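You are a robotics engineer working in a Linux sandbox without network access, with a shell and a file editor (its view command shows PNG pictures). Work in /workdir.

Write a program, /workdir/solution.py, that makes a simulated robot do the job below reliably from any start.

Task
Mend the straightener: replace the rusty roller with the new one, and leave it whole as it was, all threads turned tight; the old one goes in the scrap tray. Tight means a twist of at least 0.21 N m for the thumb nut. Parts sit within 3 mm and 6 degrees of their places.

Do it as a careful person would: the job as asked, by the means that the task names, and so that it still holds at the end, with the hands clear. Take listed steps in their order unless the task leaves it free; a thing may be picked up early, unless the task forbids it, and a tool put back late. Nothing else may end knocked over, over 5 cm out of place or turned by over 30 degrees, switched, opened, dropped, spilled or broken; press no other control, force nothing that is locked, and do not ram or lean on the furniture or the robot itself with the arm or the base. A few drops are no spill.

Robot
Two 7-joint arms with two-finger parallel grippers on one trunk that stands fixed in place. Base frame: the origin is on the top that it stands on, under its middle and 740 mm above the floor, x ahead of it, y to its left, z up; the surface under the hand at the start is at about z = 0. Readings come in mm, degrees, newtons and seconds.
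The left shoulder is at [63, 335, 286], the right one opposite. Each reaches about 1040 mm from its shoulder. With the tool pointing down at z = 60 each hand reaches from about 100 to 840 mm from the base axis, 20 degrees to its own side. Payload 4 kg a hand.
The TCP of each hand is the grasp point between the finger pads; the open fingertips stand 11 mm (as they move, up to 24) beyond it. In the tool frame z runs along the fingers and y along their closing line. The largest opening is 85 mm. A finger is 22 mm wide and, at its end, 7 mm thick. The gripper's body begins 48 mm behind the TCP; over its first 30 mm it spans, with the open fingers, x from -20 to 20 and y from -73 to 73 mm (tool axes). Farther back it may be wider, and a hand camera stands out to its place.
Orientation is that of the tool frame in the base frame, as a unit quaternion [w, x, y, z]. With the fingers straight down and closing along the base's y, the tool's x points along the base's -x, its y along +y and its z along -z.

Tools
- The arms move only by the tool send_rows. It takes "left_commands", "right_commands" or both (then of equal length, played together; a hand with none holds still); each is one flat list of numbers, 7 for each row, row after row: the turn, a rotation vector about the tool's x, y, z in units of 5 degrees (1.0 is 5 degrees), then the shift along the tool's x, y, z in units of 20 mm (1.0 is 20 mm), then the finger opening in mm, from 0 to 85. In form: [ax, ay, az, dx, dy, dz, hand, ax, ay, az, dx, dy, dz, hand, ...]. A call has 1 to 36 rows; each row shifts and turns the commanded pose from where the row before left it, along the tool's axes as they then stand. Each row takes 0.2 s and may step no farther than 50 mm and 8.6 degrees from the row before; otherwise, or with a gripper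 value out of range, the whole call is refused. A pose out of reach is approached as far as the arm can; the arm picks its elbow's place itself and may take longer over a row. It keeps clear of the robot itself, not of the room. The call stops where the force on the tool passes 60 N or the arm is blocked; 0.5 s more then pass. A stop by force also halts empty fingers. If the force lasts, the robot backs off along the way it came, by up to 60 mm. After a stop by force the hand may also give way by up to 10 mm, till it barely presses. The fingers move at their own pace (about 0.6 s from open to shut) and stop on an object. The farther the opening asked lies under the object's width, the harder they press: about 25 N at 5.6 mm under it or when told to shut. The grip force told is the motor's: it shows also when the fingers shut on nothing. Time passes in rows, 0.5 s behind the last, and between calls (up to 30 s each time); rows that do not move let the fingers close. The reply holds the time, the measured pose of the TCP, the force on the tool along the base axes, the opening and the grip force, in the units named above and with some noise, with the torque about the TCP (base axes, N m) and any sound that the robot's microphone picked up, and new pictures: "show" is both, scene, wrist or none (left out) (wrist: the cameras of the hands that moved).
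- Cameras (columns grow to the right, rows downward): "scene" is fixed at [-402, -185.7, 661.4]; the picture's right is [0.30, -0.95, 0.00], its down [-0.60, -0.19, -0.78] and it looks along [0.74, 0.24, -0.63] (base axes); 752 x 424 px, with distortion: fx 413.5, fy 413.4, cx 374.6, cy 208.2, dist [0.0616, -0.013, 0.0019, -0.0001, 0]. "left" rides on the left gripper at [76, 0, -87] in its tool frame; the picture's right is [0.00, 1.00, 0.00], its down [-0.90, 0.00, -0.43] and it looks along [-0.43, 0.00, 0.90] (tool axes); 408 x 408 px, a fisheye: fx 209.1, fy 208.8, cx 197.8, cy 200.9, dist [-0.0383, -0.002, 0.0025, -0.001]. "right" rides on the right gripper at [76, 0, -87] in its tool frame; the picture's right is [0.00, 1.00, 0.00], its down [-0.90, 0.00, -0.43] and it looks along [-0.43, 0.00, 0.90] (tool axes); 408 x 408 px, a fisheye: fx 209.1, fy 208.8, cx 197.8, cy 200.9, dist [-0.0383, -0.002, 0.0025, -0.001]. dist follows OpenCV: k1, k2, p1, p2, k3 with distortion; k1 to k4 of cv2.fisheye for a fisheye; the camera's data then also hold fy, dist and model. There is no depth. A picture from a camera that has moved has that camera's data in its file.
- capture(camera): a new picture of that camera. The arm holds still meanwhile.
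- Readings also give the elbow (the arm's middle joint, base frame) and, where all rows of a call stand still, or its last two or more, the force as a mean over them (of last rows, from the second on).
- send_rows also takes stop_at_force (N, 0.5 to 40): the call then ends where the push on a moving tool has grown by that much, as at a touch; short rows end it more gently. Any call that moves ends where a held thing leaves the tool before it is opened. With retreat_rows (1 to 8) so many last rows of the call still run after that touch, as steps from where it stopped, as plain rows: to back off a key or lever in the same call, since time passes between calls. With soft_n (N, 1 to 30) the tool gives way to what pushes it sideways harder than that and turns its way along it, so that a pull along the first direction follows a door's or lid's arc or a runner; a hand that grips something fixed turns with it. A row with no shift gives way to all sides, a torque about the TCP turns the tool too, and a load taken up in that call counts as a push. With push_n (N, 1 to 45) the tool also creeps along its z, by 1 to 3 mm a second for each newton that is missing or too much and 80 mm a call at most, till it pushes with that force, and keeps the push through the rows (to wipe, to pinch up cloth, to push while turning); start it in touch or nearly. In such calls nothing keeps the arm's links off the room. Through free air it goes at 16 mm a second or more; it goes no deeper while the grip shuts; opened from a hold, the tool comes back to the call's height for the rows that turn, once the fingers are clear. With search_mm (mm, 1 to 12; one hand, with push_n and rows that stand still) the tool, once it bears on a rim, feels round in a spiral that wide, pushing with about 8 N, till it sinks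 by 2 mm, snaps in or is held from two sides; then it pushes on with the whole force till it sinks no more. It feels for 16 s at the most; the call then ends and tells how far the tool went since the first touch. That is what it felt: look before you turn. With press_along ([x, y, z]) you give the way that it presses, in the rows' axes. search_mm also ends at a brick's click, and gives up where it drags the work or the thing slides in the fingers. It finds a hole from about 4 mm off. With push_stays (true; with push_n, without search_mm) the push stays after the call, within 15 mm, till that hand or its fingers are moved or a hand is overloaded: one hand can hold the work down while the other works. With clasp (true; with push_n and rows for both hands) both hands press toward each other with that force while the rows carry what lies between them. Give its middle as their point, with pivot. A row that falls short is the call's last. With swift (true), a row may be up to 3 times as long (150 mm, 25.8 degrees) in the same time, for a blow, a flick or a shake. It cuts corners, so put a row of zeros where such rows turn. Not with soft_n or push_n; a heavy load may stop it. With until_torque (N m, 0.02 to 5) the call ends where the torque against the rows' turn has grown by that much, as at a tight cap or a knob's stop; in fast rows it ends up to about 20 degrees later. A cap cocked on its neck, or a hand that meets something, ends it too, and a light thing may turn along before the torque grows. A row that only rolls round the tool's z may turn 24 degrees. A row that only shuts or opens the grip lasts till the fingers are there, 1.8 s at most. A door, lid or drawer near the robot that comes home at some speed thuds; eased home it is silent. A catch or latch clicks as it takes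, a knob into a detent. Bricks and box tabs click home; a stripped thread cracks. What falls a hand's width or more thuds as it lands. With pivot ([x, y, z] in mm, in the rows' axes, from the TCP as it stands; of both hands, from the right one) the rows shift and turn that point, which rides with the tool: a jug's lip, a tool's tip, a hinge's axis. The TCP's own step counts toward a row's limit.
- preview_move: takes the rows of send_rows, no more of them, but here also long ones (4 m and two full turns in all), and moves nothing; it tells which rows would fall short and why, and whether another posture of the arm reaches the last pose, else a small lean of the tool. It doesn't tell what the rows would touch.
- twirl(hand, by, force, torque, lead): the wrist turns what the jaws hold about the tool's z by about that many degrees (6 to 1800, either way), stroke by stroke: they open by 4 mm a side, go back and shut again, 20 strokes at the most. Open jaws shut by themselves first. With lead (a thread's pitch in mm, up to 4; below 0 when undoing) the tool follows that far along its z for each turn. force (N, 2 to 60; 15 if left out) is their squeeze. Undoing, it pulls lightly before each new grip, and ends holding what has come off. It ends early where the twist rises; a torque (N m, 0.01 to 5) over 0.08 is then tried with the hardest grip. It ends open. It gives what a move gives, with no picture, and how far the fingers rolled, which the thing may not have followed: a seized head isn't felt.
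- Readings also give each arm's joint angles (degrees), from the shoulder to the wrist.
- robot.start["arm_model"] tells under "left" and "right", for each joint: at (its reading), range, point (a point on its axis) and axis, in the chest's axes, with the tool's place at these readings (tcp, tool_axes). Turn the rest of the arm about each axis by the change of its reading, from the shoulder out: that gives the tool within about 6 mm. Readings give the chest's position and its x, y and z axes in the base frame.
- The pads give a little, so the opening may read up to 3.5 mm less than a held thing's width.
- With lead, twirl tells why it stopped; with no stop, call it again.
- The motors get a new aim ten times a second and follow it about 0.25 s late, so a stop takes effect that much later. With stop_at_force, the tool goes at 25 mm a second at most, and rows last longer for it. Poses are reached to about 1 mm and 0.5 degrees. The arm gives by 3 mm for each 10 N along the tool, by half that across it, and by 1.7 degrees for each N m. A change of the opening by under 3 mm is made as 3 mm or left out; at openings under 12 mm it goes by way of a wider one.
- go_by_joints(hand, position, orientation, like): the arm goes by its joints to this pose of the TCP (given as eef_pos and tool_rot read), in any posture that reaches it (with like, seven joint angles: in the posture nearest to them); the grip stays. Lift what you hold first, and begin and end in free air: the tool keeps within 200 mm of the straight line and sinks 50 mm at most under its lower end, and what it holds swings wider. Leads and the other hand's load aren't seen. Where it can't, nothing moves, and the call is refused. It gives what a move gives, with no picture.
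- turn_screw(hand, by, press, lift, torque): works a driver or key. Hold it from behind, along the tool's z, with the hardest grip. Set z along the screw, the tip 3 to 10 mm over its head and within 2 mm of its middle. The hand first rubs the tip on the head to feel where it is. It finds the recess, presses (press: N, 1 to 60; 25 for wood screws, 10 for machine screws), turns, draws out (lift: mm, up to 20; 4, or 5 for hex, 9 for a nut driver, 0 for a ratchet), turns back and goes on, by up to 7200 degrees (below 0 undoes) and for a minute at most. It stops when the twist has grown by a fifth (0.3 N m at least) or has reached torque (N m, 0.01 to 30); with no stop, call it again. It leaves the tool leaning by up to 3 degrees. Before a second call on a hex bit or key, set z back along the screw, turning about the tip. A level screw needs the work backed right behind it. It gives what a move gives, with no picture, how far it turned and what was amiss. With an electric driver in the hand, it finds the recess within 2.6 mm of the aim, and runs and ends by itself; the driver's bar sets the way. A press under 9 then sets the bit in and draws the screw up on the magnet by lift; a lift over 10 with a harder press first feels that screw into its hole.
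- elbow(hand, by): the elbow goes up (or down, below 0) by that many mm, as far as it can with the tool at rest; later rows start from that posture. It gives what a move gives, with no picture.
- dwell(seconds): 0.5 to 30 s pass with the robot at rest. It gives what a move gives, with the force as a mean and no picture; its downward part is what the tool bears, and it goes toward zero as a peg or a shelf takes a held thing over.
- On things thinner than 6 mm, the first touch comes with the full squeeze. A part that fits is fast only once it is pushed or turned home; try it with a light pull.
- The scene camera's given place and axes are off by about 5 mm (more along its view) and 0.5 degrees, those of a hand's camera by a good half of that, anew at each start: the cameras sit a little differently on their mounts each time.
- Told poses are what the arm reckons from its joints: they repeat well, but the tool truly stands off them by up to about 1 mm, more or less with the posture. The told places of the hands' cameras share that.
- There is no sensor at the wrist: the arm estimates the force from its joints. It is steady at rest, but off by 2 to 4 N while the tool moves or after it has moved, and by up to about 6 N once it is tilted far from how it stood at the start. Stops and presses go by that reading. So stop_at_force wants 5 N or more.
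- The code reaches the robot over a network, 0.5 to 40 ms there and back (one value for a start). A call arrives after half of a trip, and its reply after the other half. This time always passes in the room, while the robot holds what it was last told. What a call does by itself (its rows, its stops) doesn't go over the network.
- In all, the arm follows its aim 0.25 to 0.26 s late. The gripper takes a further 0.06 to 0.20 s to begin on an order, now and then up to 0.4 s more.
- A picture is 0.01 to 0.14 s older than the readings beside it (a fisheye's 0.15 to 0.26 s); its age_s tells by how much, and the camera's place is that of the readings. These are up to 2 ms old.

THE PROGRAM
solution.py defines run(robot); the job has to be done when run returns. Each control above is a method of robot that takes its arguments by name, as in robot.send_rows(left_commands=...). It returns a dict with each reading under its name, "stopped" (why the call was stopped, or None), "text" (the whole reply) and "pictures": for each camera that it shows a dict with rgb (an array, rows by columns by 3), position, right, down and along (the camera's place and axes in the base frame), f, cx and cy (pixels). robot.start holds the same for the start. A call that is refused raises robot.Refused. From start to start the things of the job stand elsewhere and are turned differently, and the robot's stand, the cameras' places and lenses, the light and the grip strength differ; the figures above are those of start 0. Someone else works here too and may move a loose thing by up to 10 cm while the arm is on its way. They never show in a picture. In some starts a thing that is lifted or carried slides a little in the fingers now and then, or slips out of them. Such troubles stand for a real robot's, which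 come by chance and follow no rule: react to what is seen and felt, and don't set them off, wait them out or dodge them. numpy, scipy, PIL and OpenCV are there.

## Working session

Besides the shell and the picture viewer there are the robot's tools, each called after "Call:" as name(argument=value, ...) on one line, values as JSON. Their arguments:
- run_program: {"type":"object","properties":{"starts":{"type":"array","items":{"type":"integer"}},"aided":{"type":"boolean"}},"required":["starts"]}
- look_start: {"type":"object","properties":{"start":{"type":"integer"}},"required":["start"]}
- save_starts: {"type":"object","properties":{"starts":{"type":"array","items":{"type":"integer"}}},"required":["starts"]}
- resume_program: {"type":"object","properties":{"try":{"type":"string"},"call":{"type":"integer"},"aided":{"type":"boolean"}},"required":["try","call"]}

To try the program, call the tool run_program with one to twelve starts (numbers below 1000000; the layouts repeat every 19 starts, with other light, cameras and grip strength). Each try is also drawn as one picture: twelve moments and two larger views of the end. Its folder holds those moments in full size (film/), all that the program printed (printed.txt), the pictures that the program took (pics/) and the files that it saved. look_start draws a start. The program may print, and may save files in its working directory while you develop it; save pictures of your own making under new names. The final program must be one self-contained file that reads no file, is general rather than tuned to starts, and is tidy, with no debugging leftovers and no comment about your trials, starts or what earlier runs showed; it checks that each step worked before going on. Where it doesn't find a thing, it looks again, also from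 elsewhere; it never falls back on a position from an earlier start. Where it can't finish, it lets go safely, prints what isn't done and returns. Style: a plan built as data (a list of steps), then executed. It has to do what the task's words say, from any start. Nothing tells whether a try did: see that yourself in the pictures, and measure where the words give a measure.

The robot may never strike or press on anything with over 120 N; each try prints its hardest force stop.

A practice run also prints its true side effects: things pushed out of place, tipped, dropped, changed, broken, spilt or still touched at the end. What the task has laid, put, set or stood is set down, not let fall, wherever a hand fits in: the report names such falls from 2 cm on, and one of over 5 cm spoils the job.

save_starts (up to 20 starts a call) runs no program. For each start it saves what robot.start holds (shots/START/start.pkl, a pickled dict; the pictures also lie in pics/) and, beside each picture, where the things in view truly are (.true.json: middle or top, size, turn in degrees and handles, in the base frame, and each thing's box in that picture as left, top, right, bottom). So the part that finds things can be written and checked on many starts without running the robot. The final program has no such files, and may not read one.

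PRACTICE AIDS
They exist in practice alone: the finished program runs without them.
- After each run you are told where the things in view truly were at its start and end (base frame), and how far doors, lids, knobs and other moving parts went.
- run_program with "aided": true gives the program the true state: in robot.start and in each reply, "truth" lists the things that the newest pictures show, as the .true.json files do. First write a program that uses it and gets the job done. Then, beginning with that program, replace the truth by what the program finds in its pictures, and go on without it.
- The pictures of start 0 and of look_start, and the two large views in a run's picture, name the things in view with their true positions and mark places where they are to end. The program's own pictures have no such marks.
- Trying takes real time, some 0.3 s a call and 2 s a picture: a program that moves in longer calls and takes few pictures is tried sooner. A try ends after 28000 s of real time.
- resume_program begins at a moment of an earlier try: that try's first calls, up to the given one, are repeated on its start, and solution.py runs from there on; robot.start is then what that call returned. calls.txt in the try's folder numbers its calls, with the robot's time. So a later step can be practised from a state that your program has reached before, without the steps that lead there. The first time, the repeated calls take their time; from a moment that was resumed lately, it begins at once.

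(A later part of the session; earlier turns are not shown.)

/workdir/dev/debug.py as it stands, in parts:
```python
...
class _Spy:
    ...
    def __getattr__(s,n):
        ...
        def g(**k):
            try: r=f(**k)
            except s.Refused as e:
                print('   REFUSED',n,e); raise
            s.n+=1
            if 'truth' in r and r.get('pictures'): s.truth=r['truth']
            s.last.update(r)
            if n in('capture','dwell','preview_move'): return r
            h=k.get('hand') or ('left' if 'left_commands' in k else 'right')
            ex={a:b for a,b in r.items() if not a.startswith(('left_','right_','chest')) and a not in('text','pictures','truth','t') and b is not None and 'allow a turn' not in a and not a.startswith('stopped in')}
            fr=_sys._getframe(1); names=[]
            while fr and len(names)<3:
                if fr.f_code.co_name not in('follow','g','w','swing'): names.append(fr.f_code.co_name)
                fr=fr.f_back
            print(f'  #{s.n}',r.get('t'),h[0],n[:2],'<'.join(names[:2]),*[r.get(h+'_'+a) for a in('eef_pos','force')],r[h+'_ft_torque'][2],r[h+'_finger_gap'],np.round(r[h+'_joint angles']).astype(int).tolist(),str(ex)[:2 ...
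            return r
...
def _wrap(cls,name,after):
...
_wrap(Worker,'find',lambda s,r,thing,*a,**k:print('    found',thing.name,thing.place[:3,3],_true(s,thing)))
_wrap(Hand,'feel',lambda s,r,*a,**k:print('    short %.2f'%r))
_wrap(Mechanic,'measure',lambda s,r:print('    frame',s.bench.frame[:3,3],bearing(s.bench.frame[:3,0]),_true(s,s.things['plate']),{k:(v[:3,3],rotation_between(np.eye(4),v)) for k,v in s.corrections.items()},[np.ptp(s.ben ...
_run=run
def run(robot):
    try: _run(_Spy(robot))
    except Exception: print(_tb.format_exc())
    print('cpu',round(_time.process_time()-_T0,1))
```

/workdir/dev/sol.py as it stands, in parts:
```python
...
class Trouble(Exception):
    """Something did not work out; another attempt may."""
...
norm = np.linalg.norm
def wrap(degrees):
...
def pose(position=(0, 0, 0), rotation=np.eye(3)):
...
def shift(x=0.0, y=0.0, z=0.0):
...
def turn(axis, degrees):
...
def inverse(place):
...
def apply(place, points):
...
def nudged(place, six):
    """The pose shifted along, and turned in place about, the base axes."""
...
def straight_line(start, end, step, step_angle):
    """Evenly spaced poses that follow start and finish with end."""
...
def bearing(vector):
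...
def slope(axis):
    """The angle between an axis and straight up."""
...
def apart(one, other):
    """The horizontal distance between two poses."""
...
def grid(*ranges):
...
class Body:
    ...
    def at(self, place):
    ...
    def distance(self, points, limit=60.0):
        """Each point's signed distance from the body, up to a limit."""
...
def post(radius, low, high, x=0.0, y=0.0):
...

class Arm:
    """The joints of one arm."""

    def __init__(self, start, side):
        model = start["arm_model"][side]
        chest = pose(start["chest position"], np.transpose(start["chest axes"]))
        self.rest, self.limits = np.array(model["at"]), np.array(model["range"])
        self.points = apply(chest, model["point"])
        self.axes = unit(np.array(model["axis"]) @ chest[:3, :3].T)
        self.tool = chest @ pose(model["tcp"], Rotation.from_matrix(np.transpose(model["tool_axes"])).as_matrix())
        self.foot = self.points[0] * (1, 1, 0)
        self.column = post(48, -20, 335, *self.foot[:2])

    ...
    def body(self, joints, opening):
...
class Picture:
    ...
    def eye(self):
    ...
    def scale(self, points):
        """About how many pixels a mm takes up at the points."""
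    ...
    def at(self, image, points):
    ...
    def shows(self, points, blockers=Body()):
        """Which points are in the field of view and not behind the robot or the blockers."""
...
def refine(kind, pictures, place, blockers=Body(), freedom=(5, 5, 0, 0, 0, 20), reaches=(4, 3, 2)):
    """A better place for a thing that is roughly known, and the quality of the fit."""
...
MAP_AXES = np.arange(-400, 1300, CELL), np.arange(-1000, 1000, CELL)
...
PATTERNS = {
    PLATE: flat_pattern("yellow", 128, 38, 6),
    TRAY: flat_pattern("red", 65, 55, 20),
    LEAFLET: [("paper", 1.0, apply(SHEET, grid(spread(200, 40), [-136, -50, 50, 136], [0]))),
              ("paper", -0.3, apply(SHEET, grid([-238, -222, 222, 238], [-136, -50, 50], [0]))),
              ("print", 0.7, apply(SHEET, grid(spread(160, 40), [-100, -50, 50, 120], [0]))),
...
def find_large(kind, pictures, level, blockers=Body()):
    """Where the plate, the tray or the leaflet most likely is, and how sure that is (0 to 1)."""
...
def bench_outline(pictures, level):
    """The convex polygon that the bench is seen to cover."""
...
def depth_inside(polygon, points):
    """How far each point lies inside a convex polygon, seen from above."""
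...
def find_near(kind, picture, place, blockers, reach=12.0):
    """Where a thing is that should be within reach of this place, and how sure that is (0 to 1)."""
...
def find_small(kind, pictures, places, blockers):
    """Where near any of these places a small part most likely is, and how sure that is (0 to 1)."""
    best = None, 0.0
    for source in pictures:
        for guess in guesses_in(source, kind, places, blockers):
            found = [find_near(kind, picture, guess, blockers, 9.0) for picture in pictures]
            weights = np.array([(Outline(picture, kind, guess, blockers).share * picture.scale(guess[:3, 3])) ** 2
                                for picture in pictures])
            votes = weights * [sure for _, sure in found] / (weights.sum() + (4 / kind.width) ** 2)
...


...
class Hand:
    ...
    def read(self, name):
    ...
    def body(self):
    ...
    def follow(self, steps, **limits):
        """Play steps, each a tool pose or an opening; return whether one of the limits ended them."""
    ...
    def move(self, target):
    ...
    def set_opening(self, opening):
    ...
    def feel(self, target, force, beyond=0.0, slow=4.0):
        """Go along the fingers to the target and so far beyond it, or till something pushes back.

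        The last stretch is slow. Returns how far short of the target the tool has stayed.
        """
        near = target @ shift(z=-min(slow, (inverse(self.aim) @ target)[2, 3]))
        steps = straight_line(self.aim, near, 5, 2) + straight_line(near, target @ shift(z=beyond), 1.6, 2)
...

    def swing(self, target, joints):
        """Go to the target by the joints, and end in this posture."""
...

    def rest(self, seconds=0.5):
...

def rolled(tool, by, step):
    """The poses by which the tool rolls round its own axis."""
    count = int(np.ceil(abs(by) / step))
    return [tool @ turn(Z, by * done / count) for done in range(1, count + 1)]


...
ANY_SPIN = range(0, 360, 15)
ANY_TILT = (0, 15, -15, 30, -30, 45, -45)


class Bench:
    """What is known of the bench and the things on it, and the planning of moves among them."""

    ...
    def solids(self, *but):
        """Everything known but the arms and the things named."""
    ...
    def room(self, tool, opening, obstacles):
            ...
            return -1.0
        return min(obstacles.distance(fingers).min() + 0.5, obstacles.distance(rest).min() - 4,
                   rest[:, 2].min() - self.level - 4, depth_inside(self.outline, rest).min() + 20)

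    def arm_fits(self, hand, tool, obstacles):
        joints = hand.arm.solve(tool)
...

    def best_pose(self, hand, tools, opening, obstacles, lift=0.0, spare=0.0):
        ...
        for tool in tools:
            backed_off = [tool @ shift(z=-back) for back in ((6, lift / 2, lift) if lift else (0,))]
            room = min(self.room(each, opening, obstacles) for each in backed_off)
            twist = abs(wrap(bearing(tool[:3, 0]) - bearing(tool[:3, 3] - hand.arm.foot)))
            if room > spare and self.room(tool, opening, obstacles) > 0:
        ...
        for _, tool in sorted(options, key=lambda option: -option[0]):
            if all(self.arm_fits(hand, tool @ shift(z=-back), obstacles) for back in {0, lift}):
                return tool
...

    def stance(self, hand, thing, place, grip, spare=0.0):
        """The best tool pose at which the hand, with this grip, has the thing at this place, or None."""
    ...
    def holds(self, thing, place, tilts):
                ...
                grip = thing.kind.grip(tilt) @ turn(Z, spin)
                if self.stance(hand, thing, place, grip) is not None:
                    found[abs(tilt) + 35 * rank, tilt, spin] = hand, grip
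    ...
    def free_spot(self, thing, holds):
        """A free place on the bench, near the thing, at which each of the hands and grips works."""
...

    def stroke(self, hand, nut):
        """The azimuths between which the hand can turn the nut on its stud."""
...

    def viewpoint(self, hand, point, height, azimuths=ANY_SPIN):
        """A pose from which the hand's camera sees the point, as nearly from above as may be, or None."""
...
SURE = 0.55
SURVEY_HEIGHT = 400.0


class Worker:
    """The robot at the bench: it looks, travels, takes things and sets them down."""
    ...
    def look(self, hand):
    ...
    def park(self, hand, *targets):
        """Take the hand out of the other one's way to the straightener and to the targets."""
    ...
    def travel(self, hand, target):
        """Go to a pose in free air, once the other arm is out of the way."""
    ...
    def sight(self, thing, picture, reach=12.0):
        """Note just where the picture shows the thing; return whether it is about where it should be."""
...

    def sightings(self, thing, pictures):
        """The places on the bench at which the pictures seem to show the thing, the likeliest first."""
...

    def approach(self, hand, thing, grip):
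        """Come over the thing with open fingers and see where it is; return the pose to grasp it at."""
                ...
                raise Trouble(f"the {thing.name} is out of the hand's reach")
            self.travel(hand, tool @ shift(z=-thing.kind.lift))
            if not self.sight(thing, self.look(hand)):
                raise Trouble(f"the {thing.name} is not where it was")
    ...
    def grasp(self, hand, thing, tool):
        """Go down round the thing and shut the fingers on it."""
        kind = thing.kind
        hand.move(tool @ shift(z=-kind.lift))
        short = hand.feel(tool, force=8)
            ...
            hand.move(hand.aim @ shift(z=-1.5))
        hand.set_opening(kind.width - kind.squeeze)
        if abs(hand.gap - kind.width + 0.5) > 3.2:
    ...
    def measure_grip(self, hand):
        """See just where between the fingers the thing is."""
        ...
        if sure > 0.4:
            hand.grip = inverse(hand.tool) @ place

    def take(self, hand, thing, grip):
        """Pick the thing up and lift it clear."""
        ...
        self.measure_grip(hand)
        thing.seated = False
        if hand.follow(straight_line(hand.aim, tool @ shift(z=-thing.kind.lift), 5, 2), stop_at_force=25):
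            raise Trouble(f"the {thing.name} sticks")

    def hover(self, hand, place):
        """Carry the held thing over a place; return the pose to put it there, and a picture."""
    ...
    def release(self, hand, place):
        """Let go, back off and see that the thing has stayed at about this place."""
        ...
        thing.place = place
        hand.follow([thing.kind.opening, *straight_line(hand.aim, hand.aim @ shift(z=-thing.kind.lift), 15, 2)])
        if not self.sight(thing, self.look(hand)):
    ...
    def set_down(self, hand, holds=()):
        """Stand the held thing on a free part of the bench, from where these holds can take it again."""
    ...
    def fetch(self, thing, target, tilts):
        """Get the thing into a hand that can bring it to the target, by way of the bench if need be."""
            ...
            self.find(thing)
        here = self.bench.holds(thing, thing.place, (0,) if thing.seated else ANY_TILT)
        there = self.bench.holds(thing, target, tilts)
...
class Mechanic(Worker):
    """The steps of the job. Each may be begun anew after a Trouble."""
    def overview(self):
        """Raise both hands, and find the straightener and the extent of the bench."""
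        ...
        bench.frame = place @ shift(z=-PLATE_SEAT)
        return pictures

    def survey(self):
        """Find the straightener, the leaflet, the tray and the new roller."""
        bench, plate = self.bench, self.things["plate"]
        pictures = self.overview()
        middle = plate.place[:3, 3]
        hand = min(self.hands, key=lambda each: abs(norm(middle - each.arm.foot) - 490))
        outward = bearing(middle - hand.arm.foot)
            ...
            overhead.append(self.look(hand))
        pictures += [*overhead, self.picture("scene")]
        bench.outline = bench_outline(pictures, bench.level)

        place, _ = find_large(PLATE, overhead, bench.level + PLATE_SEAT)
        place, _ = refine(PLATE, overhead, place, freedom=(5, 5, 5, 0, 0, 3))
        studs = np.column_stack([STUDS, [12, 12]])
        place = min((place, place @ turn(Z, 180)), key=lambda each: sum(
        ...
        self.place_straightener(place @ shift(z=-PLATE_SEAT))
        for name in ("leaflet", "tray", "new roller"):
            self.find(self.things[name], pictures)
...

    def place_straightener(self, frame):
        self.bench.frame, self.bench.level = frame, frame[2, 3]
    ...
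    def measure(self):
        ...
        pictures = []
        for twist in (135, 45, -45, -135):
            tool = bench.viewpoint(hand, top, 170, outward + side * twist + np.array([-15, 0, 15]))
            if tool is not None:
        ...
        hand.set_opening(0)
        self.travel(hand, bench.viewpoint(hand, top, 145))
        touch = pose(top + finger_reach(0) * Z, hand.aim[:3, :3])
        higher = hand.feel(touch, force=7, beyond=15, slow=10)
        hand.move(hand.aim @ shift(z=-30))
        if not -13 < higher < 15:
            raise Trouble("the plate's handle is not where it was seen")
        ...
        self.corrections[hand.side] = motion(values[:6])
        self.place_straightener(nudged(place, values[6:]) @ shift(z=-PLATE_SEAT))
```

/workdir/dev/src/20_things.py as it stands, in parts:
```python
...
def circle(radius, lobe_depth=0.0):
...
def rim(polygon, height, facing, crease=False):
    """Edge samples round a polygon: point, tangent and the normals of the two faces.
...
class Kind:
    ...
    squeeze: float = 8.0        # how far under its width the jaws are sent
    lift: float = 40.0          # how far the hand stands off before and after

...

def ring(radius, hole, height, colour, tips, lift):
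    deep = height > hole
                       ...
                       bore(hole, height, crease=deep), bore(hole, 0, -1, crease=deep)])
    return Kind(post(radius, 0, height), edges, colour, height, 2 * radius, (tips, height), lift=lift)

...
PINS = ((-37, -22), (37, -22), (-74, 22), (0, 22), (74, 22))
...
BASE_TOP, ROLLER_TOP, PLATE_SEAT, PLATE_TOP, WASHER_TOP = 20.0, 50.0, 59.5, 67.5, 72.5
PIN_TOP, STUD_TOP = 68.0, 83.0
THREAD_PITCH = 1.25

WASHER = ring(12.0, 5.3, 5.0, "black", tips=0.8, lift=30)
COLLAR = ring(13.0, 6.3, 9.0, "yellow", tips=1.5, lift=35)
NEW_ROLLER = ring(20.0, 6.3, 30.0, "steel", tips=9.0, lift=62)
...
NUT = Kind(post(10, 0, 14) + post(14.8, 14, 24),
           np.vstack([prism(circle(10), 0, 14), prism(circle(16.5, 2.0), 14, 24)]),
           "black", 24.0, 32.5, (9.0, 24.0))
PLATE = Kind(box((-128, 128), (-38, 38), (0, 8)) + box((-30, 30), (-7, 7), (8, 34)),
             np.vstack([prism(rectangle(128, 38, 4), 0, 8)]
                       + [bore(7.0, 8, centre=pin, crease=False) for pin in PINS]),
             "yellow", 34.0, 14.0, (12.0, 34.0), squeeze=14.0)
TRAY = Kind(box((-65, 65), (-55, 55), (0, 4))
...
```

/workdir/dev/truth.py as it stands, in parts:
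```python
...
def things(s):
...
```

View /workdir/dev/v.png

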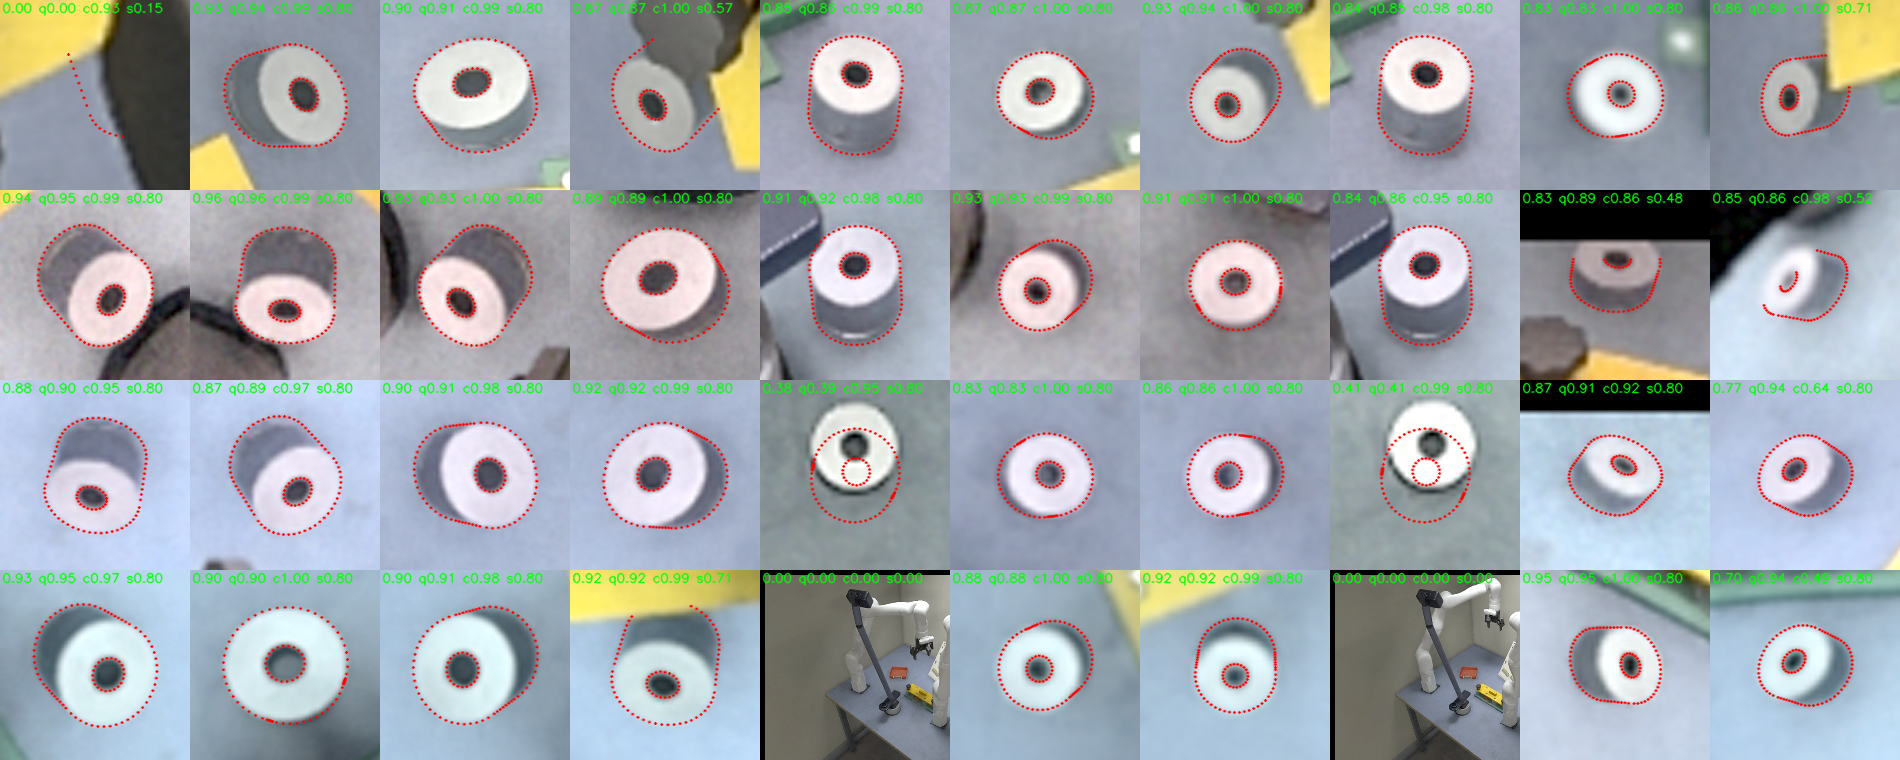

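```bash
cd /workdir/dev; cat > ed.py <<'E'
def edit(f,*pairs):
    f='/workdir/dev/src/'+f if not f.startswith('/') else f
    s=open(f).read()
    for p in pairs:
        if len(p)==2:
            assert s.count(p[0])==1,(s.count(p[0]),p[0]); s=s.replace(*p)
        else:
            a=s.index(p[0]); b=s.index(p[1],a) if p[1] else len(s); s=s[:a]+p[2]+s[b:]
    open(f,'w').write(s)
E
python3 - <<'E'
from ed import edit
edit('40_finding.py',("            found = [find_near(kind, picture, guess, blockers, 9.0) for picture in pictures]","            found = [find_near(kind, picture, guess, blockers, 5 + 6 / picture.scale(guess[:3, 3]))\n                     for picture in pictures]"))
edit('25_arm.py',('class Arm:','''def way_out(tool):
    """The way in which the tool draws back: straight up if it is nearly upright, else along its fingers."""
    return Z if slope(-tool[:3, 2]) < 12 else -tool[:3, 2]


def backed_off(tool, distance):
    return pose(distance * way_out(tool)) @ tool


def turned(tool, axis, degrees):
    """The tool carried round the upright line through a place."""
    return pose(axis[:3, 3]) @ turn(Z, degrees) @ pose(-axis[:3, 3]) @ tool


def turning(tool, axis, degrees, pace=23.5):
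    """The steps of such a turn; only a pure roll may take long ones."""
    rolls = apart(tool, axis) < 1e-5 and slope(-tool[:3, 2]) < 1e-4
    count = int(np.ceil(abs(degrees) / (pace if rolls else min(pace, 8.0))))
    return [turned(tool, axis, degrees * done / count) for done in range(1, count + 1)]


class Arm:'''),("post(48, -20, 335,","post(51, -20, 335,"))
edit('20_things.py',("    lift: float = 40.0 ","    lean: float = 45.0          # how far the fingers may lean against its axis\n    lift: float = 40.0 "),
 ("tips, lift):","tips, **handling):"),("lift=lift)","**handling)"),("lift=30)","lift=30, lean=8)"),("lift=35)","lift=35, lean=15)"),("squeeze=14.0)","squeeze=14.0, lean=15)"))
edit('50_hand.py',("        near = target @","    def swing",'''        near = backed_off(target, min(slow, (self.aim - target)[:3, 3] @ way_out(target)))
        steps = straight_line(self.aim, near, 5, 2) + straight_line(near, backed_off(target, -beyond), 1.8, 2)
        touched = self.follow(steps, stop_at_force=force)
        return (self.tool - target)[:3, 3] @ way_out(target) if touched else None

'''),("Go along the fingers to the target and so far beyond it, or till something pushes back.","Go down to the target and so far beyond it, or till something pushes back."),
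("Returns how far short of the target the tool has stayed.","Returns how far short of the target the touch came, or None."),
("\n\ndef rolled",None,""))
edit('60_bench.py',("ANY_TILT = (0, 15, -15, 30, -30, 45, -45)","UPRIGHT = (0, -8, 8)\nANY_TILT = (*UPRIGHT, 15, -15, 30, -30, 45, -45)"),
("        return min(obstacles.distance(fingers)","    def arm_fits",'''        wrist = apply(tool, np.outer([-70, -125, -215, -309], Z))[:, :2]
        guard = min((norm(wrist - hand.arm.foot[:2], axis=1) - (108, 115, 115, 115)).min() for hand in self.hands)
        return min(obstacles.distance(fingers).min() + 0.5, obstacles.distance(rest).min() - 4, guard,
                   rest[:, 2].min() - self.level - 4, depth_inside(self.outline, rest).min() + 10)

'''),
('''            backed_off = [tool @ shift(z=-back) for back in ((6, lift / 2, lift) if lift else (0,))]
            room = min(self.room(each, opening, obstacles) for each in backed_off)
''','''            room = min(self.room(backed_off(tool, back), opening, obstacles) for back in {lift / 6, lift / 2, lift})
'''),("tool @ shift(z=-back), obstacles) for back in {0, lift}","backed_off(tool, back), obstacles) for back in {0, lift}"),
("                if self.stance(hand, thing, place, grip) is not None:","                if abs(tilt) <= thing.kind.lean and self.stance(hand, thing, place, grip, spare=1) is not None:"),
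("    def stroke(","    def viewpoint",'''    def stroke(self, hand, nut, grip):
        """The azimuths of the tool between which the hand, with this grip, can turn the nut on its stud."""
        obstacles = self.obstacles(nut)
        outward = bearing(nut.seat[:3, 3] - hand.arm.foot)
        twists = np.arange(-160, 161, 5)
        tools = [holding(nut.seat, grip, outward + twist) for twist in twists]
        free = [self.room(tool, NUT.opening, obstacles) > 1 for tool in tools]
        spans = [(low, high) for low in range(len(twists)) for high in range(low, min(low + 41, len(twists)))
                 if all(free[low:high + 1])]
        low, high = max(spans, key=lambda span: np.ptp(span) - 0.001 * abs(twists[list(span)].sum()), default=(0, 0))
        if not self.arm_fits(hand, tools[(low + high) // 2], obstacles):
            high = low
        return outward + twists[low], outward + twists[high]

    def best_turner(self, hand, nut):
        """The tilt at which the hand turns the nut best, and the length of its strokes then."""
        sweeps = {tilt: np.ptp(self.stroke(hand, nut, NUT.grip(tilt))) for tilt in UPRIGHT}
        return max(sweeps.items(), key=lambda option: option[1] * (0.6 if option[0] else 1.0))

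'''),('class Bench:','''def holding(place, grip, azimuth):
    """The tool pose at this azimuth that has an upright round part at this place."""
    tool = pose(place[:3, 3]) @ inverse(grip)
    return turned(tool, place, azimuth - bearing(tool[:3, 0]))


class Bench:'''))
edit('70_job.py',("    def sightings(","    def approach(",'''    def search(self, thing, pictures):
        """The place on the bench at which the pictures most likely show the thing, and how sure that is."""
        bench, blockers = self.bench, self.bench.solids(thing)
        if thing.kind in PATTERNS:
            return find_large(thing.kind, pictures, bench.level, blockers)
        cells = grid(*(axis[::5] for axis in MAP_AXES), [bench.level])
        places = [pose(cell) for cell in cells[depth_inside(bench.outline, cells) > -20]]
        return find_small(thing.kind, pictures, places, blockers)

    def find(self, thing, pictures=()):
        """Search for a thing in the pictures at hand, then from one viewpoint after another."""
        last = self.bench.frame if thing.place is None else thing.place
        viewpoints = self.viewpoints(last[:3, 3], SURVEY_HEIGHT if thing.kind in PATTERNS else 200)
        place, sure = self.search(thing, pictures) if pictures else (None, 0.0)
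        while sure < SURE:
            hand, tool = next(viewpoints, (None, None))
            if hand is None:
                raise Trouble(f"the {thing.name} is nowhere to be seen")
            self.travel(hand, tool)
            place, sure = self.search(thing, [self.look(hand), self.picture("scene")])
        thing.place, thing.lost = place, False

'''),
("self.travel(hand, tool @ shift(z=-thing.kind.lift))\n            if","self.travel(hand, backed_off(tool, thing.kind.lift))\n            if"),
("        hand.move(tool @ shift(z=-kind.lift))","        hand.set_opening(kind.width",'''        hand.move(backed_off(tool, kind.lift))
        short = hand.feel(tool, force=8)
        if short is not None:
            if short > 3:
                thing.lost = not thing.seated
                raise Trouble(f"the fingers met something on their way round the {thing.name}")
            hand.move(backed_off(tool, short + 1.5))
'''),
("        thing.seated = False\n        if hand.follow","    def hover",'''        self.lift(hand)

    def lift(self, hand):
        thing = hand.held
        if hand.follow(straight_line(hand.aim, backed_off(hand.aim, thing.kind.lift), 5, 2), stop_at_force=25):
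            raise Trouble(f"the {thing.name} sticks")
        thing.seated = False

'''),
("self.travel(hand, tool @ shift(z=-thing.kind.lift))\n        return tool, self.look(hand)","""self.travel(hand, backed_off(tool, thing.kind.lift))
        before = hand.grip
        picture = self.measure_grip(hand)
        return tool @ before @ pose(rotation=(inverse(before) @ hand.grip)[:3, :3] if thing.kind is not PLATE else np.eye(3)) @ inverse(hand.grip), picture"""),
("            hand.grip = inverse(hand.tool) @ place\n","            hand.grip = inverse(hand.tool) @ place\n        return picture\n"),
("hand.aim @ shift(z=-thing.kind.lift), 15, 2)","backed_off(hand.aim, thing.kind.lift), 15, 2)"),
("(0,) if thing.seated else ANY_TILT","UPRIGHT if thing.seated else ANY_TILT"),
("        return pictures\n\n    def survey","        self.pictures = pictures\n\n    def survey"),
('''"""Find the straightener, the leaflet, the tray and the new roller."""''','''"""From high over the straightener, see which way round it is and where the leaflet stands."""'''),
("        pictures = self.overview()\n",""),
("        pictures += [*overhead, self.picture(\"scene\")]\n        bench.outline = bench_outline(pictures,","        self.pictures = [*overhead, self.picture(\"scene\"), *self.pictures]\n        bench.outline = bench_outline(self.pictures,"),
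("        place, _ = refine(PLATE, overhead, place, freedom=(5, 5, 5, 0, 0, 3))\n",""),
('        for name in ("leaflet", "tray"',"    def place_straightener",'''        self.find(self.things["leaflet"], self.pictures)
        nuts = self.things["first nut"], self.things["second nut"]
        ease = {each: min(bench.best_turner(each, nut)[1] - abs(norm(nut.seat[:3, 3] - each.arm.foot) - 450) / 10
                          for nut in nuts) + 10 * (each is hand) for each in self.hands}
        self.hands.sort(key=ease.get, reverse=True)

'''),
("abs(norm(middle - each.arm.foot) - 490)","abs(norm(middle - each.arm.foot) - 470)"),
('''        for twist in (135, 45, -45, -135):
            tool = bench.viewpoint(hand, top, 170, outward + side * twist + np.array([-15, 0, 15]))''','''        for twist, along in ((130, 60), (50, -60), (-50, 60), (-130, -60)):
            azimuths = outward + side * twist + np.array([-15, 0, 15])
            tool = bench.viewpoint(hand, apply(plate.place, along * X), 150, azimuths)'''),
("bench.viewpoint(hand, top, 145))","bench.viewpoint(hand, top, 150, bearing(hand.aim[:3, 0]) + np.arange(-30, 31, 15)))"),
("        higher = hand.feel(touch, force=7, beyond=15, slow=10)\n        hand.move(hand.aim @ shift(z=-30))\n        if not -13 < higher < 15:","        higher = hand.feel(touch, force=7, beyond=18, slow=15)\n        hand.move(backed_off(hand.aim, 30))\n        if higher is None or higher > 20:"),
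("        self.place_straightener(nudged(place, values[6:]) @ shift(z=-PLATE_SEAT))\n",None,'''        self.place_straightener(nudged(place, values[6:]) @ shift(z=-PLATE_SEAT))
        self.pictures = pictures + self.pictures

    def take_stock(self):
        """Find the tray and the new roller, and keep room free for the plate."""
        for name in ("tray", "new roller"):
            self.find(self.things[name], self.pictures)
        plate = self.things["plate"]
        self.bench.reserved = PLATE.body.at(self.bench.free_spot(plate, [self.easiest_hold(plate)]))

    def easiest_hold(self, thing):
        holds = self.bench.holds(thing, thing.place, UPRIGHT if thing.seated else ANY_TILT)
        if not holds:
            raise Trouble(f"no hand can take the {thing.name}")
        return holds[min(holds)]

    def sight_nut(self, nut, pictures, freedom):
        """Where on its stud the pictures show the nut."""
        guesses = [nut.seat @ shift(z=rise) @ turn(Z, spin) for rise in (0, 3, 6, 9) for spin in (0, 15, 30)]
        place, sure = max((refine(NUT, pictures, guess, self.bench.solids(nut), freedom) for guess in guesses),
                          key=lambda result: result[1])
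        if sure < SURE:
            raise Trouble(f"the {nut.name} is not seen on its stud")
        return place

    def unscrew(self, name):
        """Turn a nut off its stud, stroke by stroke under a light pull, and stand it on the bench."""
        nut, hand = self.things[name], self.hands[0]
        if not nut.seated:
            return
        grip = NUT.grip(self.bench.best_turner(hand, nut)[0])
        first, last = self.bench.stroke(hand, nut, grip)
        sweep = last - first
        if sweep < 20:
            raise Trouble(f"there is no room to turn the {name}")
        hand.set_opening(NUT.opening)
        self.travel(hand, backed_off(holding(nut.seat, grip, first + sweep / 2), NUT.lift))
        pictures = []
        for degrees in (sweep / 2, -sweep):
            hand.follow(turning(hand.aim, nut.seat, degrees))
            pictures.append(self.look(hand))
        nut.place = self.sight_nut(nut, pictures, (2, 2, 3, 0, 0, 20))
        for thing in (nut, self.things[name.replace("nut", "washer")]):
            thing.place = nut.place if thing is nut else thing.place
            thing.seat = shift(*nut.place[:2, 3], thing.seat[2, 3])

        start = holding(nut.place, grip, first)
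        self.grasp(hand, nut, start)
        hand.held = None
        for _ in range(int(MOST_TURNS * 360 / sweep)):
            height, pulled = hand.tool[2, 3], backed_off(start, 4.5)
            hand.follow([pulled, *turning(pulled, nut.seat, sweep)])
            if hand.tool[2, 3] - height > 3:
                hand.held = nut
                self.lift(hand)
                self.set_down(hand)
                return
            start = backed_off(start, THREAD_PITCH * sweep / 360)
            self.grip_anew(hand, nut, start, sweep)
        raise Trouble(f"the {name} does not come off")

    def grip_anew(self, hand, nut, start, degrees):
        """Let go of a nut that has been turned so far from the start, roll back and take it again."""
        end = turned(start, nut.seat, degrees)
        hand.follow([end, NUT.opening, *turning(end, nut.seat, -degrees), NUT.width - NUT.squeeze])
        if abs(hand.gap - NUT.width) > 4:
            nut.seated, nut.lost = False, True
            raise Trouble(f"the {nut.name} is gone from its stud")

    def take_off(self, name):
        thing = self.things[name]
        if thing.seated:
            hand, grip = self.easiest_hold(thing)
            self.take(hand, thing, grip)
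            self.set_down(hand)

    def find_rust(self):
        """See which of the rollers is the rusty one."""
        bench, hand = self.bench, self.hands[0]
        self.travel(hand, bench.viewpoint(hand, bench.frame[:3, 3], 150))
        picture = self.look(hand)

        def rustiness(pin):
            tops = apply(bench.frame @ shift(*pin), rim(circle(17), ROLLER_TOP, 1)[:, 0])
            tops = tops[picture.shows(tops, bench.solids())]
            return np.median(picture.at(picture.chroma, tops) @ (1, -1)) if len(tops) else -1.0

        *sound, rusty = sorted(PINS, key=rustiness)
        print([rustiness(pin) for pin in PINS])
        if rustiness(rusty) < rustiness(sound[-1]) + 0.15:
            raise Trouble("no roller looks rusty")
        bench.stacks = sound
        for name, height in (("rusty roller", BASE_TOP), ("collar", ROLLER_TOP)):
            thing = self.things[name]
            thing.place = thing.seat = bench.frame @ shift(*rusty, height)
            thing.seated, thing.lost = True, False

    def scrap(self):
        """Stand the rusty roller in the middle of the tray."""
        roller, tray = self.things["rusty roller"], self.things["tray"]
        hand = self.fetch(roller, tray.place @ shift(z=TRAY_FLOOR), ANY_TILT)
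        self.things["new roller"].seat = roller.seat
        place = tray.place @ shift(z=TRAY_FLOOR)
        tool, picture = self.hover(hand, place)
        self.sight(tray, picture)
        tray.lost = False
        hand.feel(tool, force=7, beyond=8)
        self.release(hand, place)

    def lower_onto_seat(self, hand, tool, depth, slack):
        """Lower the held part over its pin or stud, trying round about if it lands on top."""
        offsets = [(0, 0, 0)] + [apply(turn(Z, angle), radius * X)
                                 for radius, step in ((1.6, 60), (3.2, 36)) for angle in range(0, 360, step)]
        short = depth
        for offset in offsets:
            trial = pose(offset) @ tool
            hand.move(backed_off(trial, short + 5))
            short = hand.feel(trial, force=9, beyond=6, slow=short + 5)
            if short is None:
                break
            if short < slack:
                return backed_off(trial, short)
            hand.move(backed_off(hand.aim, 5))
        raise Trouble(f"the {hand.held.name} does not go onto its seat")

    def fit(self, name):
        """Put a part on its seat."""
        thing = self.things[name]
        hand = self.fetch(thing, thing.seat, UPRIGHT)
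        tool, _ = self.hover(hand, thing.seat)
        top = self.bench.level + (STUD_TOP if thing.kind in (PLATE, WASHER) else PIN_TOP)
        self.lower_onto_seat(hand, tool, top - thing.seat[2, 3], slack=3)
        self.release(hand, thing.seat)
        thing.seated = True

    def screw_on(self, name):
        """Start a nut on its stud, run it down and tighten it."""
        nut = self.things[name]
        entry = nut.seat @ shift(z=THREAD_LENGTH)
        hand = self.fetch(nut, entry, [self.bench.best_turner(self.hands[0], nut)[0]])
        grip = NUT.grip(self.bench.best_turner(hand, nut)[0])
        last, first = self.bench.stroke(hand, nut, grip)
        sweep = last - first
        self.travel(hand, backed_off(holding(entry, grip, first + sweep / 2), 20))
        hand.follow(turning(hand.aim, entry, -sweep / 2))
        self.measure_grip(hand)
        start = self.lower_onto_seat(hand, holding(entry, hand.grip, first), 3, slack=4)
        height, pressed = hand.tool[2, 3], backed_off(start, -2.5)
        hand.follow([pressed, *turning(pressed, entry, sweep)], until_torque=SNUG)
        hand.move(backed_off(hand.aim, 6))
        if hand.tool[2, 3] - height > 2:
            raise Trouble(f"the {name} has not caught the thread")
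        hand.held, nut.seated = None, True
        start = holding(entry, grip, first)
        snug = False
        for _ in range(int(MOST_TURNS * 360 / -sweep) + 4):
            done = sweep / 2 + wrap(bearing(hand.aim[:3, 0]) - first - sweep / 2)
            start = backed_off(start, THREAD_PITCH * done / 360)
            self.grip_anew(hand, nut, start, done)
            if snug and hand.follow(turning(start, entry, max(sweep, -60), pace=2.5), until_torque=TIGHT):
                break
            if not snug:
                pressed = backed_off(start, THREAD_PITCH * sweep / 720)
                snug = hand.follow([pressed, *turning(pressed, entry, sweep, pace=15)], until_torque=SNUG)
            else:
                snug = False
        else:
            raise Trouble(f"the {name} does not get tight")
        hand.follow([NUT.opening, *straight_line(hand.aim, backed_off(hand.aim, NUT.lift), 15, 2)])
        nut.place = self.sight_nut(nut, [self.look(hand)], (0, 0, 5, 0, 0, 20))
        print("nut rise", nut.place[2, 3] - nut.seat[2, 3])

    def clear_hands(self):
        for hand in self.hands:
            if not hand.parked:
                self.park(hand)


# ---------------------------------------------------------------- the plan

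PLAN = [
    ("find the straightener", Mechanic.overview),
    ("survey the bench", Mechanic.survey),
    ("measure the straightener", Mechanic.measure),
    ("find the tray and the new roller", Mechanic.take_stock),
    ("unscrew the first nut", Mechanic.unscrew, "first nut"),
    ("take off the first washer", Mechanic.take_off, "first washer"),
    ("unscrew the second nut", Mechanic.unscrew, "second nut"),
    ("take off the second washer", Mechanic.take_off, "second washer"),
    ("take off the plate", Mechanic.take_off, "plate"),
    ("find the rusty roller", Mechanic.find_rust),
    ("take off its collar", Mechanic.take_off, "collar"),
    ("put the rusty roller in the scrap tray", Mechanic.scrap),
    ("fit the new roller", Mechanic.fit, "new roller"),
    ("put the collar back", Mechanic.fit, "collar"),
    ("put the plate back", Mechanic.fit, "plate"),
    ("put the first washer back", Mechanic.fit, "first washer"),
    ("put the second washer back", Mechanic.fit, "second washer"),
    ("screw the first nut tight", Mechanic.screw_on, "first nut"),
    ("screw the second nut tight", Mechanic.screw_on, "second nut"),
    ("take the hands clear", Mechanic.clear_hands),
]


def run(robot):
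    mechanic = Mechanic(robot)
    for number, (title, action, *arguments) in enumerate(PLAN):
        print("STEP", title)
        action(mechanic, *arguments)
'''),
("SURVEY_HEIGHT = 400.0\n","SURVEY_HEIGHT = 400.0\nMOST_TURNS = 11\nSNUG, TIGHT = 0.35, 0.55    # N m as read; the readings stray by up to 0.2\n"))
edit('20_things.py',("THREAD_PITCH = 1.25","THREAD_PITCH, THREAD_LENGTH = 1.25, 8.5\nTRAY_FLOOR = 4.0"))
edit('/workdir/dev/debug.py',("print('    short %.2f'%r)","r is not None and print('    short %.2f'%r)"),("[np.ptp(s.bench.stroke(h,s.things[n]))","[(h.side[0],*map(int,s.bench.best_turner(h,s.things[n])))"),
("_run=run","_wrap(Mechanic,'sight_nut',lambda s,r,nut,*a:print('    nut',r[:3,3]-nut.seat[:3,3]))\n_run=run"),
("str(ex)[:230]","str(ex).replace(\"the force on the tool changed by as much as was asked; the commanded pose now lies on the row's line, as far along as the tool got\",'touch').replace('the torque grew by the amount asked; the commanded pose is now the measured one','torque')[:330]"),
("    print('cpu'","    print(' '*1500)\n    print('cpu'"))
E
./build.sh ../solution.py debug.py; ./build.sh sol.py; python3 -c "import sol"
```

```text
(no output)
```

Call:
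run_program(starts=[7,13], aided=true)

```text
start 7: the program ran to its end; ended at 5 s after 7 calls; force stops 0; side effects: none; picture: runs/013_start7/film.png
truly, at the start (base frame, mm): roller middle [488.0, -43.0, 31.0], turned 176.0 degrees; roller middle [414.0, -38.0, 31.0], turned 176.0 degrees; roller middle [340.0, -32.0, 31.0], turned 176.0 degrees; roller middle [282.0, 95.0, 11.0], turned -90.0 degrees; roller middle [380.0, 9.0, 31.0], turned 176.0 degrees; bridge plate middle [415.0, -16.0, 72.0], turned 176.0 degrees; black washer middle [529.0, -2.0, 66.0], turned 176.0 degrees; black washer middle [305.0, 14.0, 66.0], turned 176.0 degrees; thumb nut middle [529.0, -2.0, 84.0], turned -174.0 degrees; thumb nut middle [305.0, 14.0, 85.0], turned 103.0 degrees; rusty roller middle [454.0, 3.0, 31.0], turned 176.0 degrees; scrap top [721.0, -143.0, 0.0], turned -148.0 degrees; leaflet middle [387.0, -250.0, 128.0], turned 171.0 degrees
truly, at the end (base frame, mm): roller middle [488.0, -43.0, 31.0], turned 176.0 degrees; roller middle [414.0, -38.0, 31.0], turned 176.0 degrees; roller middle [340.0, -32.0, 31.0], turned 176.0 degrees; roller middle [282.0, 95.0, 11.0], turned -90.0 degrees; roller middle [380.0, 9.0, 31.0], turned 176.0 degrees; bridge plate middle [415.0, -16.0, 72.0], turned 176.0 degrees; black washer middle [529.0, -2.0, 66.0], turned 176.0 degrees; black washer middle [305.0, 14.0, 66.0], turned 176.0 degrees; thumb nut middle [529.0, -2.0, 84.0], turned -174.0 degrees; thumb nut middle [305.0, 14.0, 85.0], turned 103.0 degrees; rusty roller middle [454.0, 3.0, 31.0], turned 176.0 degrees; scrap top [721.0, -143.0, 0.0], turned -148.0 degrees; leaflet middle [387.0, -250.0, 128.0], turned 171.0 degrees
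 [0.7, 0.1, -0.3] -0.14 85.1 [-15, 24, -47, 67, 17, 96, 153] 
  #2 2.5 r se move<overview [402.9, -222.3, 400.1] [-2.2, -0.4, -1.3] 0.07 85.1 [-13, 8, -36, 82, 5, 91, 157] 
  shot 0 left overview<run<run<<module>
  shot 1 right overview<run<run<<module>
  shot 2 scene overview<run<run<<module>
    large yellow [419.05 -24.69  55.5 ] 175.3 sure 0.90
STEP survey the bench
Traceback (most recent call last):
  File "solution.py", line 1621, in run
    try: _run(_Spy(robot))
         ~~~~^^^^^^^^^^^^^
  File "solution.py", line 1555, in run
    action(mechanic, *arguments)
    ~~~~~~^^^^^^^^^^^^^^^^^^^^^^
  File "solution.py", line 1286, in survey
    self.travel(hand, bench.viewpoint(hand, middle, SURVEY_HEIGHT, [outward + side * twist]))
    ~~~~~~~~~~~^^^^^^^^^^^^^^^^^^^^^^^^^^^^^^^^^^^^^^^^^^^^^^^^^^^^^^^^^^^^^^^^^^^^^^^^^^^^^^
  File "solution.py", line 1102, in travel
    raise Trouble(f"the {hand.side} arm can't get there")
<run_path>.Trouble: the right arm can't get there

                                                                                                                                                                                                                                                                                                                                                                                                                                                                                                                                                                                                                                                                                                                                                                                                                                                                                                                                                                                                                                                                                                                                                                                                                                                                                                                                                                                                                                                                 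                                                                                           
cpu 0.5

start 13: the program ran to its end; ended at 170 s after 75 calls; force stops 0; side effects: none; picture: runs/013_start13/film.png
truly, at the start (base frame, mm): roller middle [202.0, -75.0, 28.0], turned -101.0 degrees; roller middle [188.0, -148.0, 28.0], turned -101.0 degrees; roller middle [174.0, -220.0, 28.0], turned -101.0 degrees; roller middle [246.0, -214.0, 8.0], turned 102.0 degrees; roller middle [138.0, -176.0, 28.0], turned -101.0 degrees; bridge plate middle [166.0, -144.0, 70.0], turned -101.0 degrees; black washer middle [166.0, -29.0, 63.0], turned -101.0 degrees; black washer middle [124.0, -250.0, 63.0], turned -101.0 degrees; thumb nut middle [166.0, -29.0, 81.0], turned -137.0 degrees; thumb nut middle [124.0, -250.0, 80.0], turned -101.0 degrees; rusty roller middle [152.0, -103.0, 28.0], turned -101.0 degrees; scrap top [328.0, 166.0, -3.0], turned -67.0 degrees; leaflet middle [434.0, -276.0, 126.0], turned -114.0 degrees; scrap tray middle [328.0, 166.0, 11.0], turned -67.0 degrees
truly, at the end (base frame, mm): roller middle [202.0, -75.0, 28.0], turned -101.0 degrees; roller middle [188.0, -148.0, 28.0], turned -101.0 degrees; roller middle [174.0, -220.0, 28.0], turned -101.0 degrees; roller middle [246.0, -214.0, 8.0], turned 102.0 degrees; roller middle [138.0, -176.0, 28.0], turned -101.0 degrees; bridge plate middle [166.0, -144.0, 70.0], turned -101.0 degrees; black washer middle [166.0, -29.0, 63.0], turned -101.0 degrees; black washer middle [124.0, -250.0, 63.0], turned -101.0 degrees; thumb nut middle [255.0, 41.0, 7.0], turned -53.0 degrees; thumb nut middle [124.0, -250.0, 80.0], turned -101.0 degrees; rusty roller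 middle [152.0, -103.0, 28.0], turned -101.0 degrees; scrap top [328.0, 166.0, -3.0], turned -67.0 degrees; scrap tray middle [328.0, 166.0, 11.0], turned -67.0 degrees; leaflet middle [434.0, -276.0, 126.0], turned -114.0 degrees
, 38, 36] 
  #72 168.3 l go go<travel [166.0, -29.7, 123.4] [-1.1, 0.1, 0.5] 0.18 37.6 [73, 24, 0, 115, 0, 41, -3] 
  #73 169.0 l se move<go [165.8, -30.3, 115.8] [-0.7, -1.9, 1.0] 0.25 37.6 [73, 25, -1, 116, 0, 40, -3] 
  shot 14 left approach<take<take_off<run
    near black moved [ 0.15 -0.25  0.  ] sure 0.45
    sight first washer False [165.87 -29.88  61.1 ] err [-0.13 -0.88  0.1 ] tilt 0
Traceback (most recent call last):
  File "solution.py", line 1621, in run
    try: _run(_Spy(robot))
         ~~~~^^^^^^^^^^^^^
  File "solution.py", line 1555, in run
    action(mechanic, *arguments)
    ~~~~~~^^^^^^^^^^^^^^^^^^^^^^
  File "solution.py", line 1420, in take_off
    self.take(hand, thing, grip)
    ~~~~~~~~~^^^^^^^^^^^^^^^^^^^
  File "solution.py", line 1194, in take
    tool = self.approach(hand, thing, grip)
  File "solution.py", line 1158, in approach
    raise Trouble(f"the {thing.name} is not where it was")
<run_path>.Trouble: the first washer is not where it was

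                                                                                                                                                                                                                                                                                                                                                                                                                                                                                                                                                                                                                                                                                                                                                                                                                                                                                                                                                                                                                                                                                                                                                                                                                                                                                                                                                                                                                                                                                                                                                            
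cpu 10.4
```

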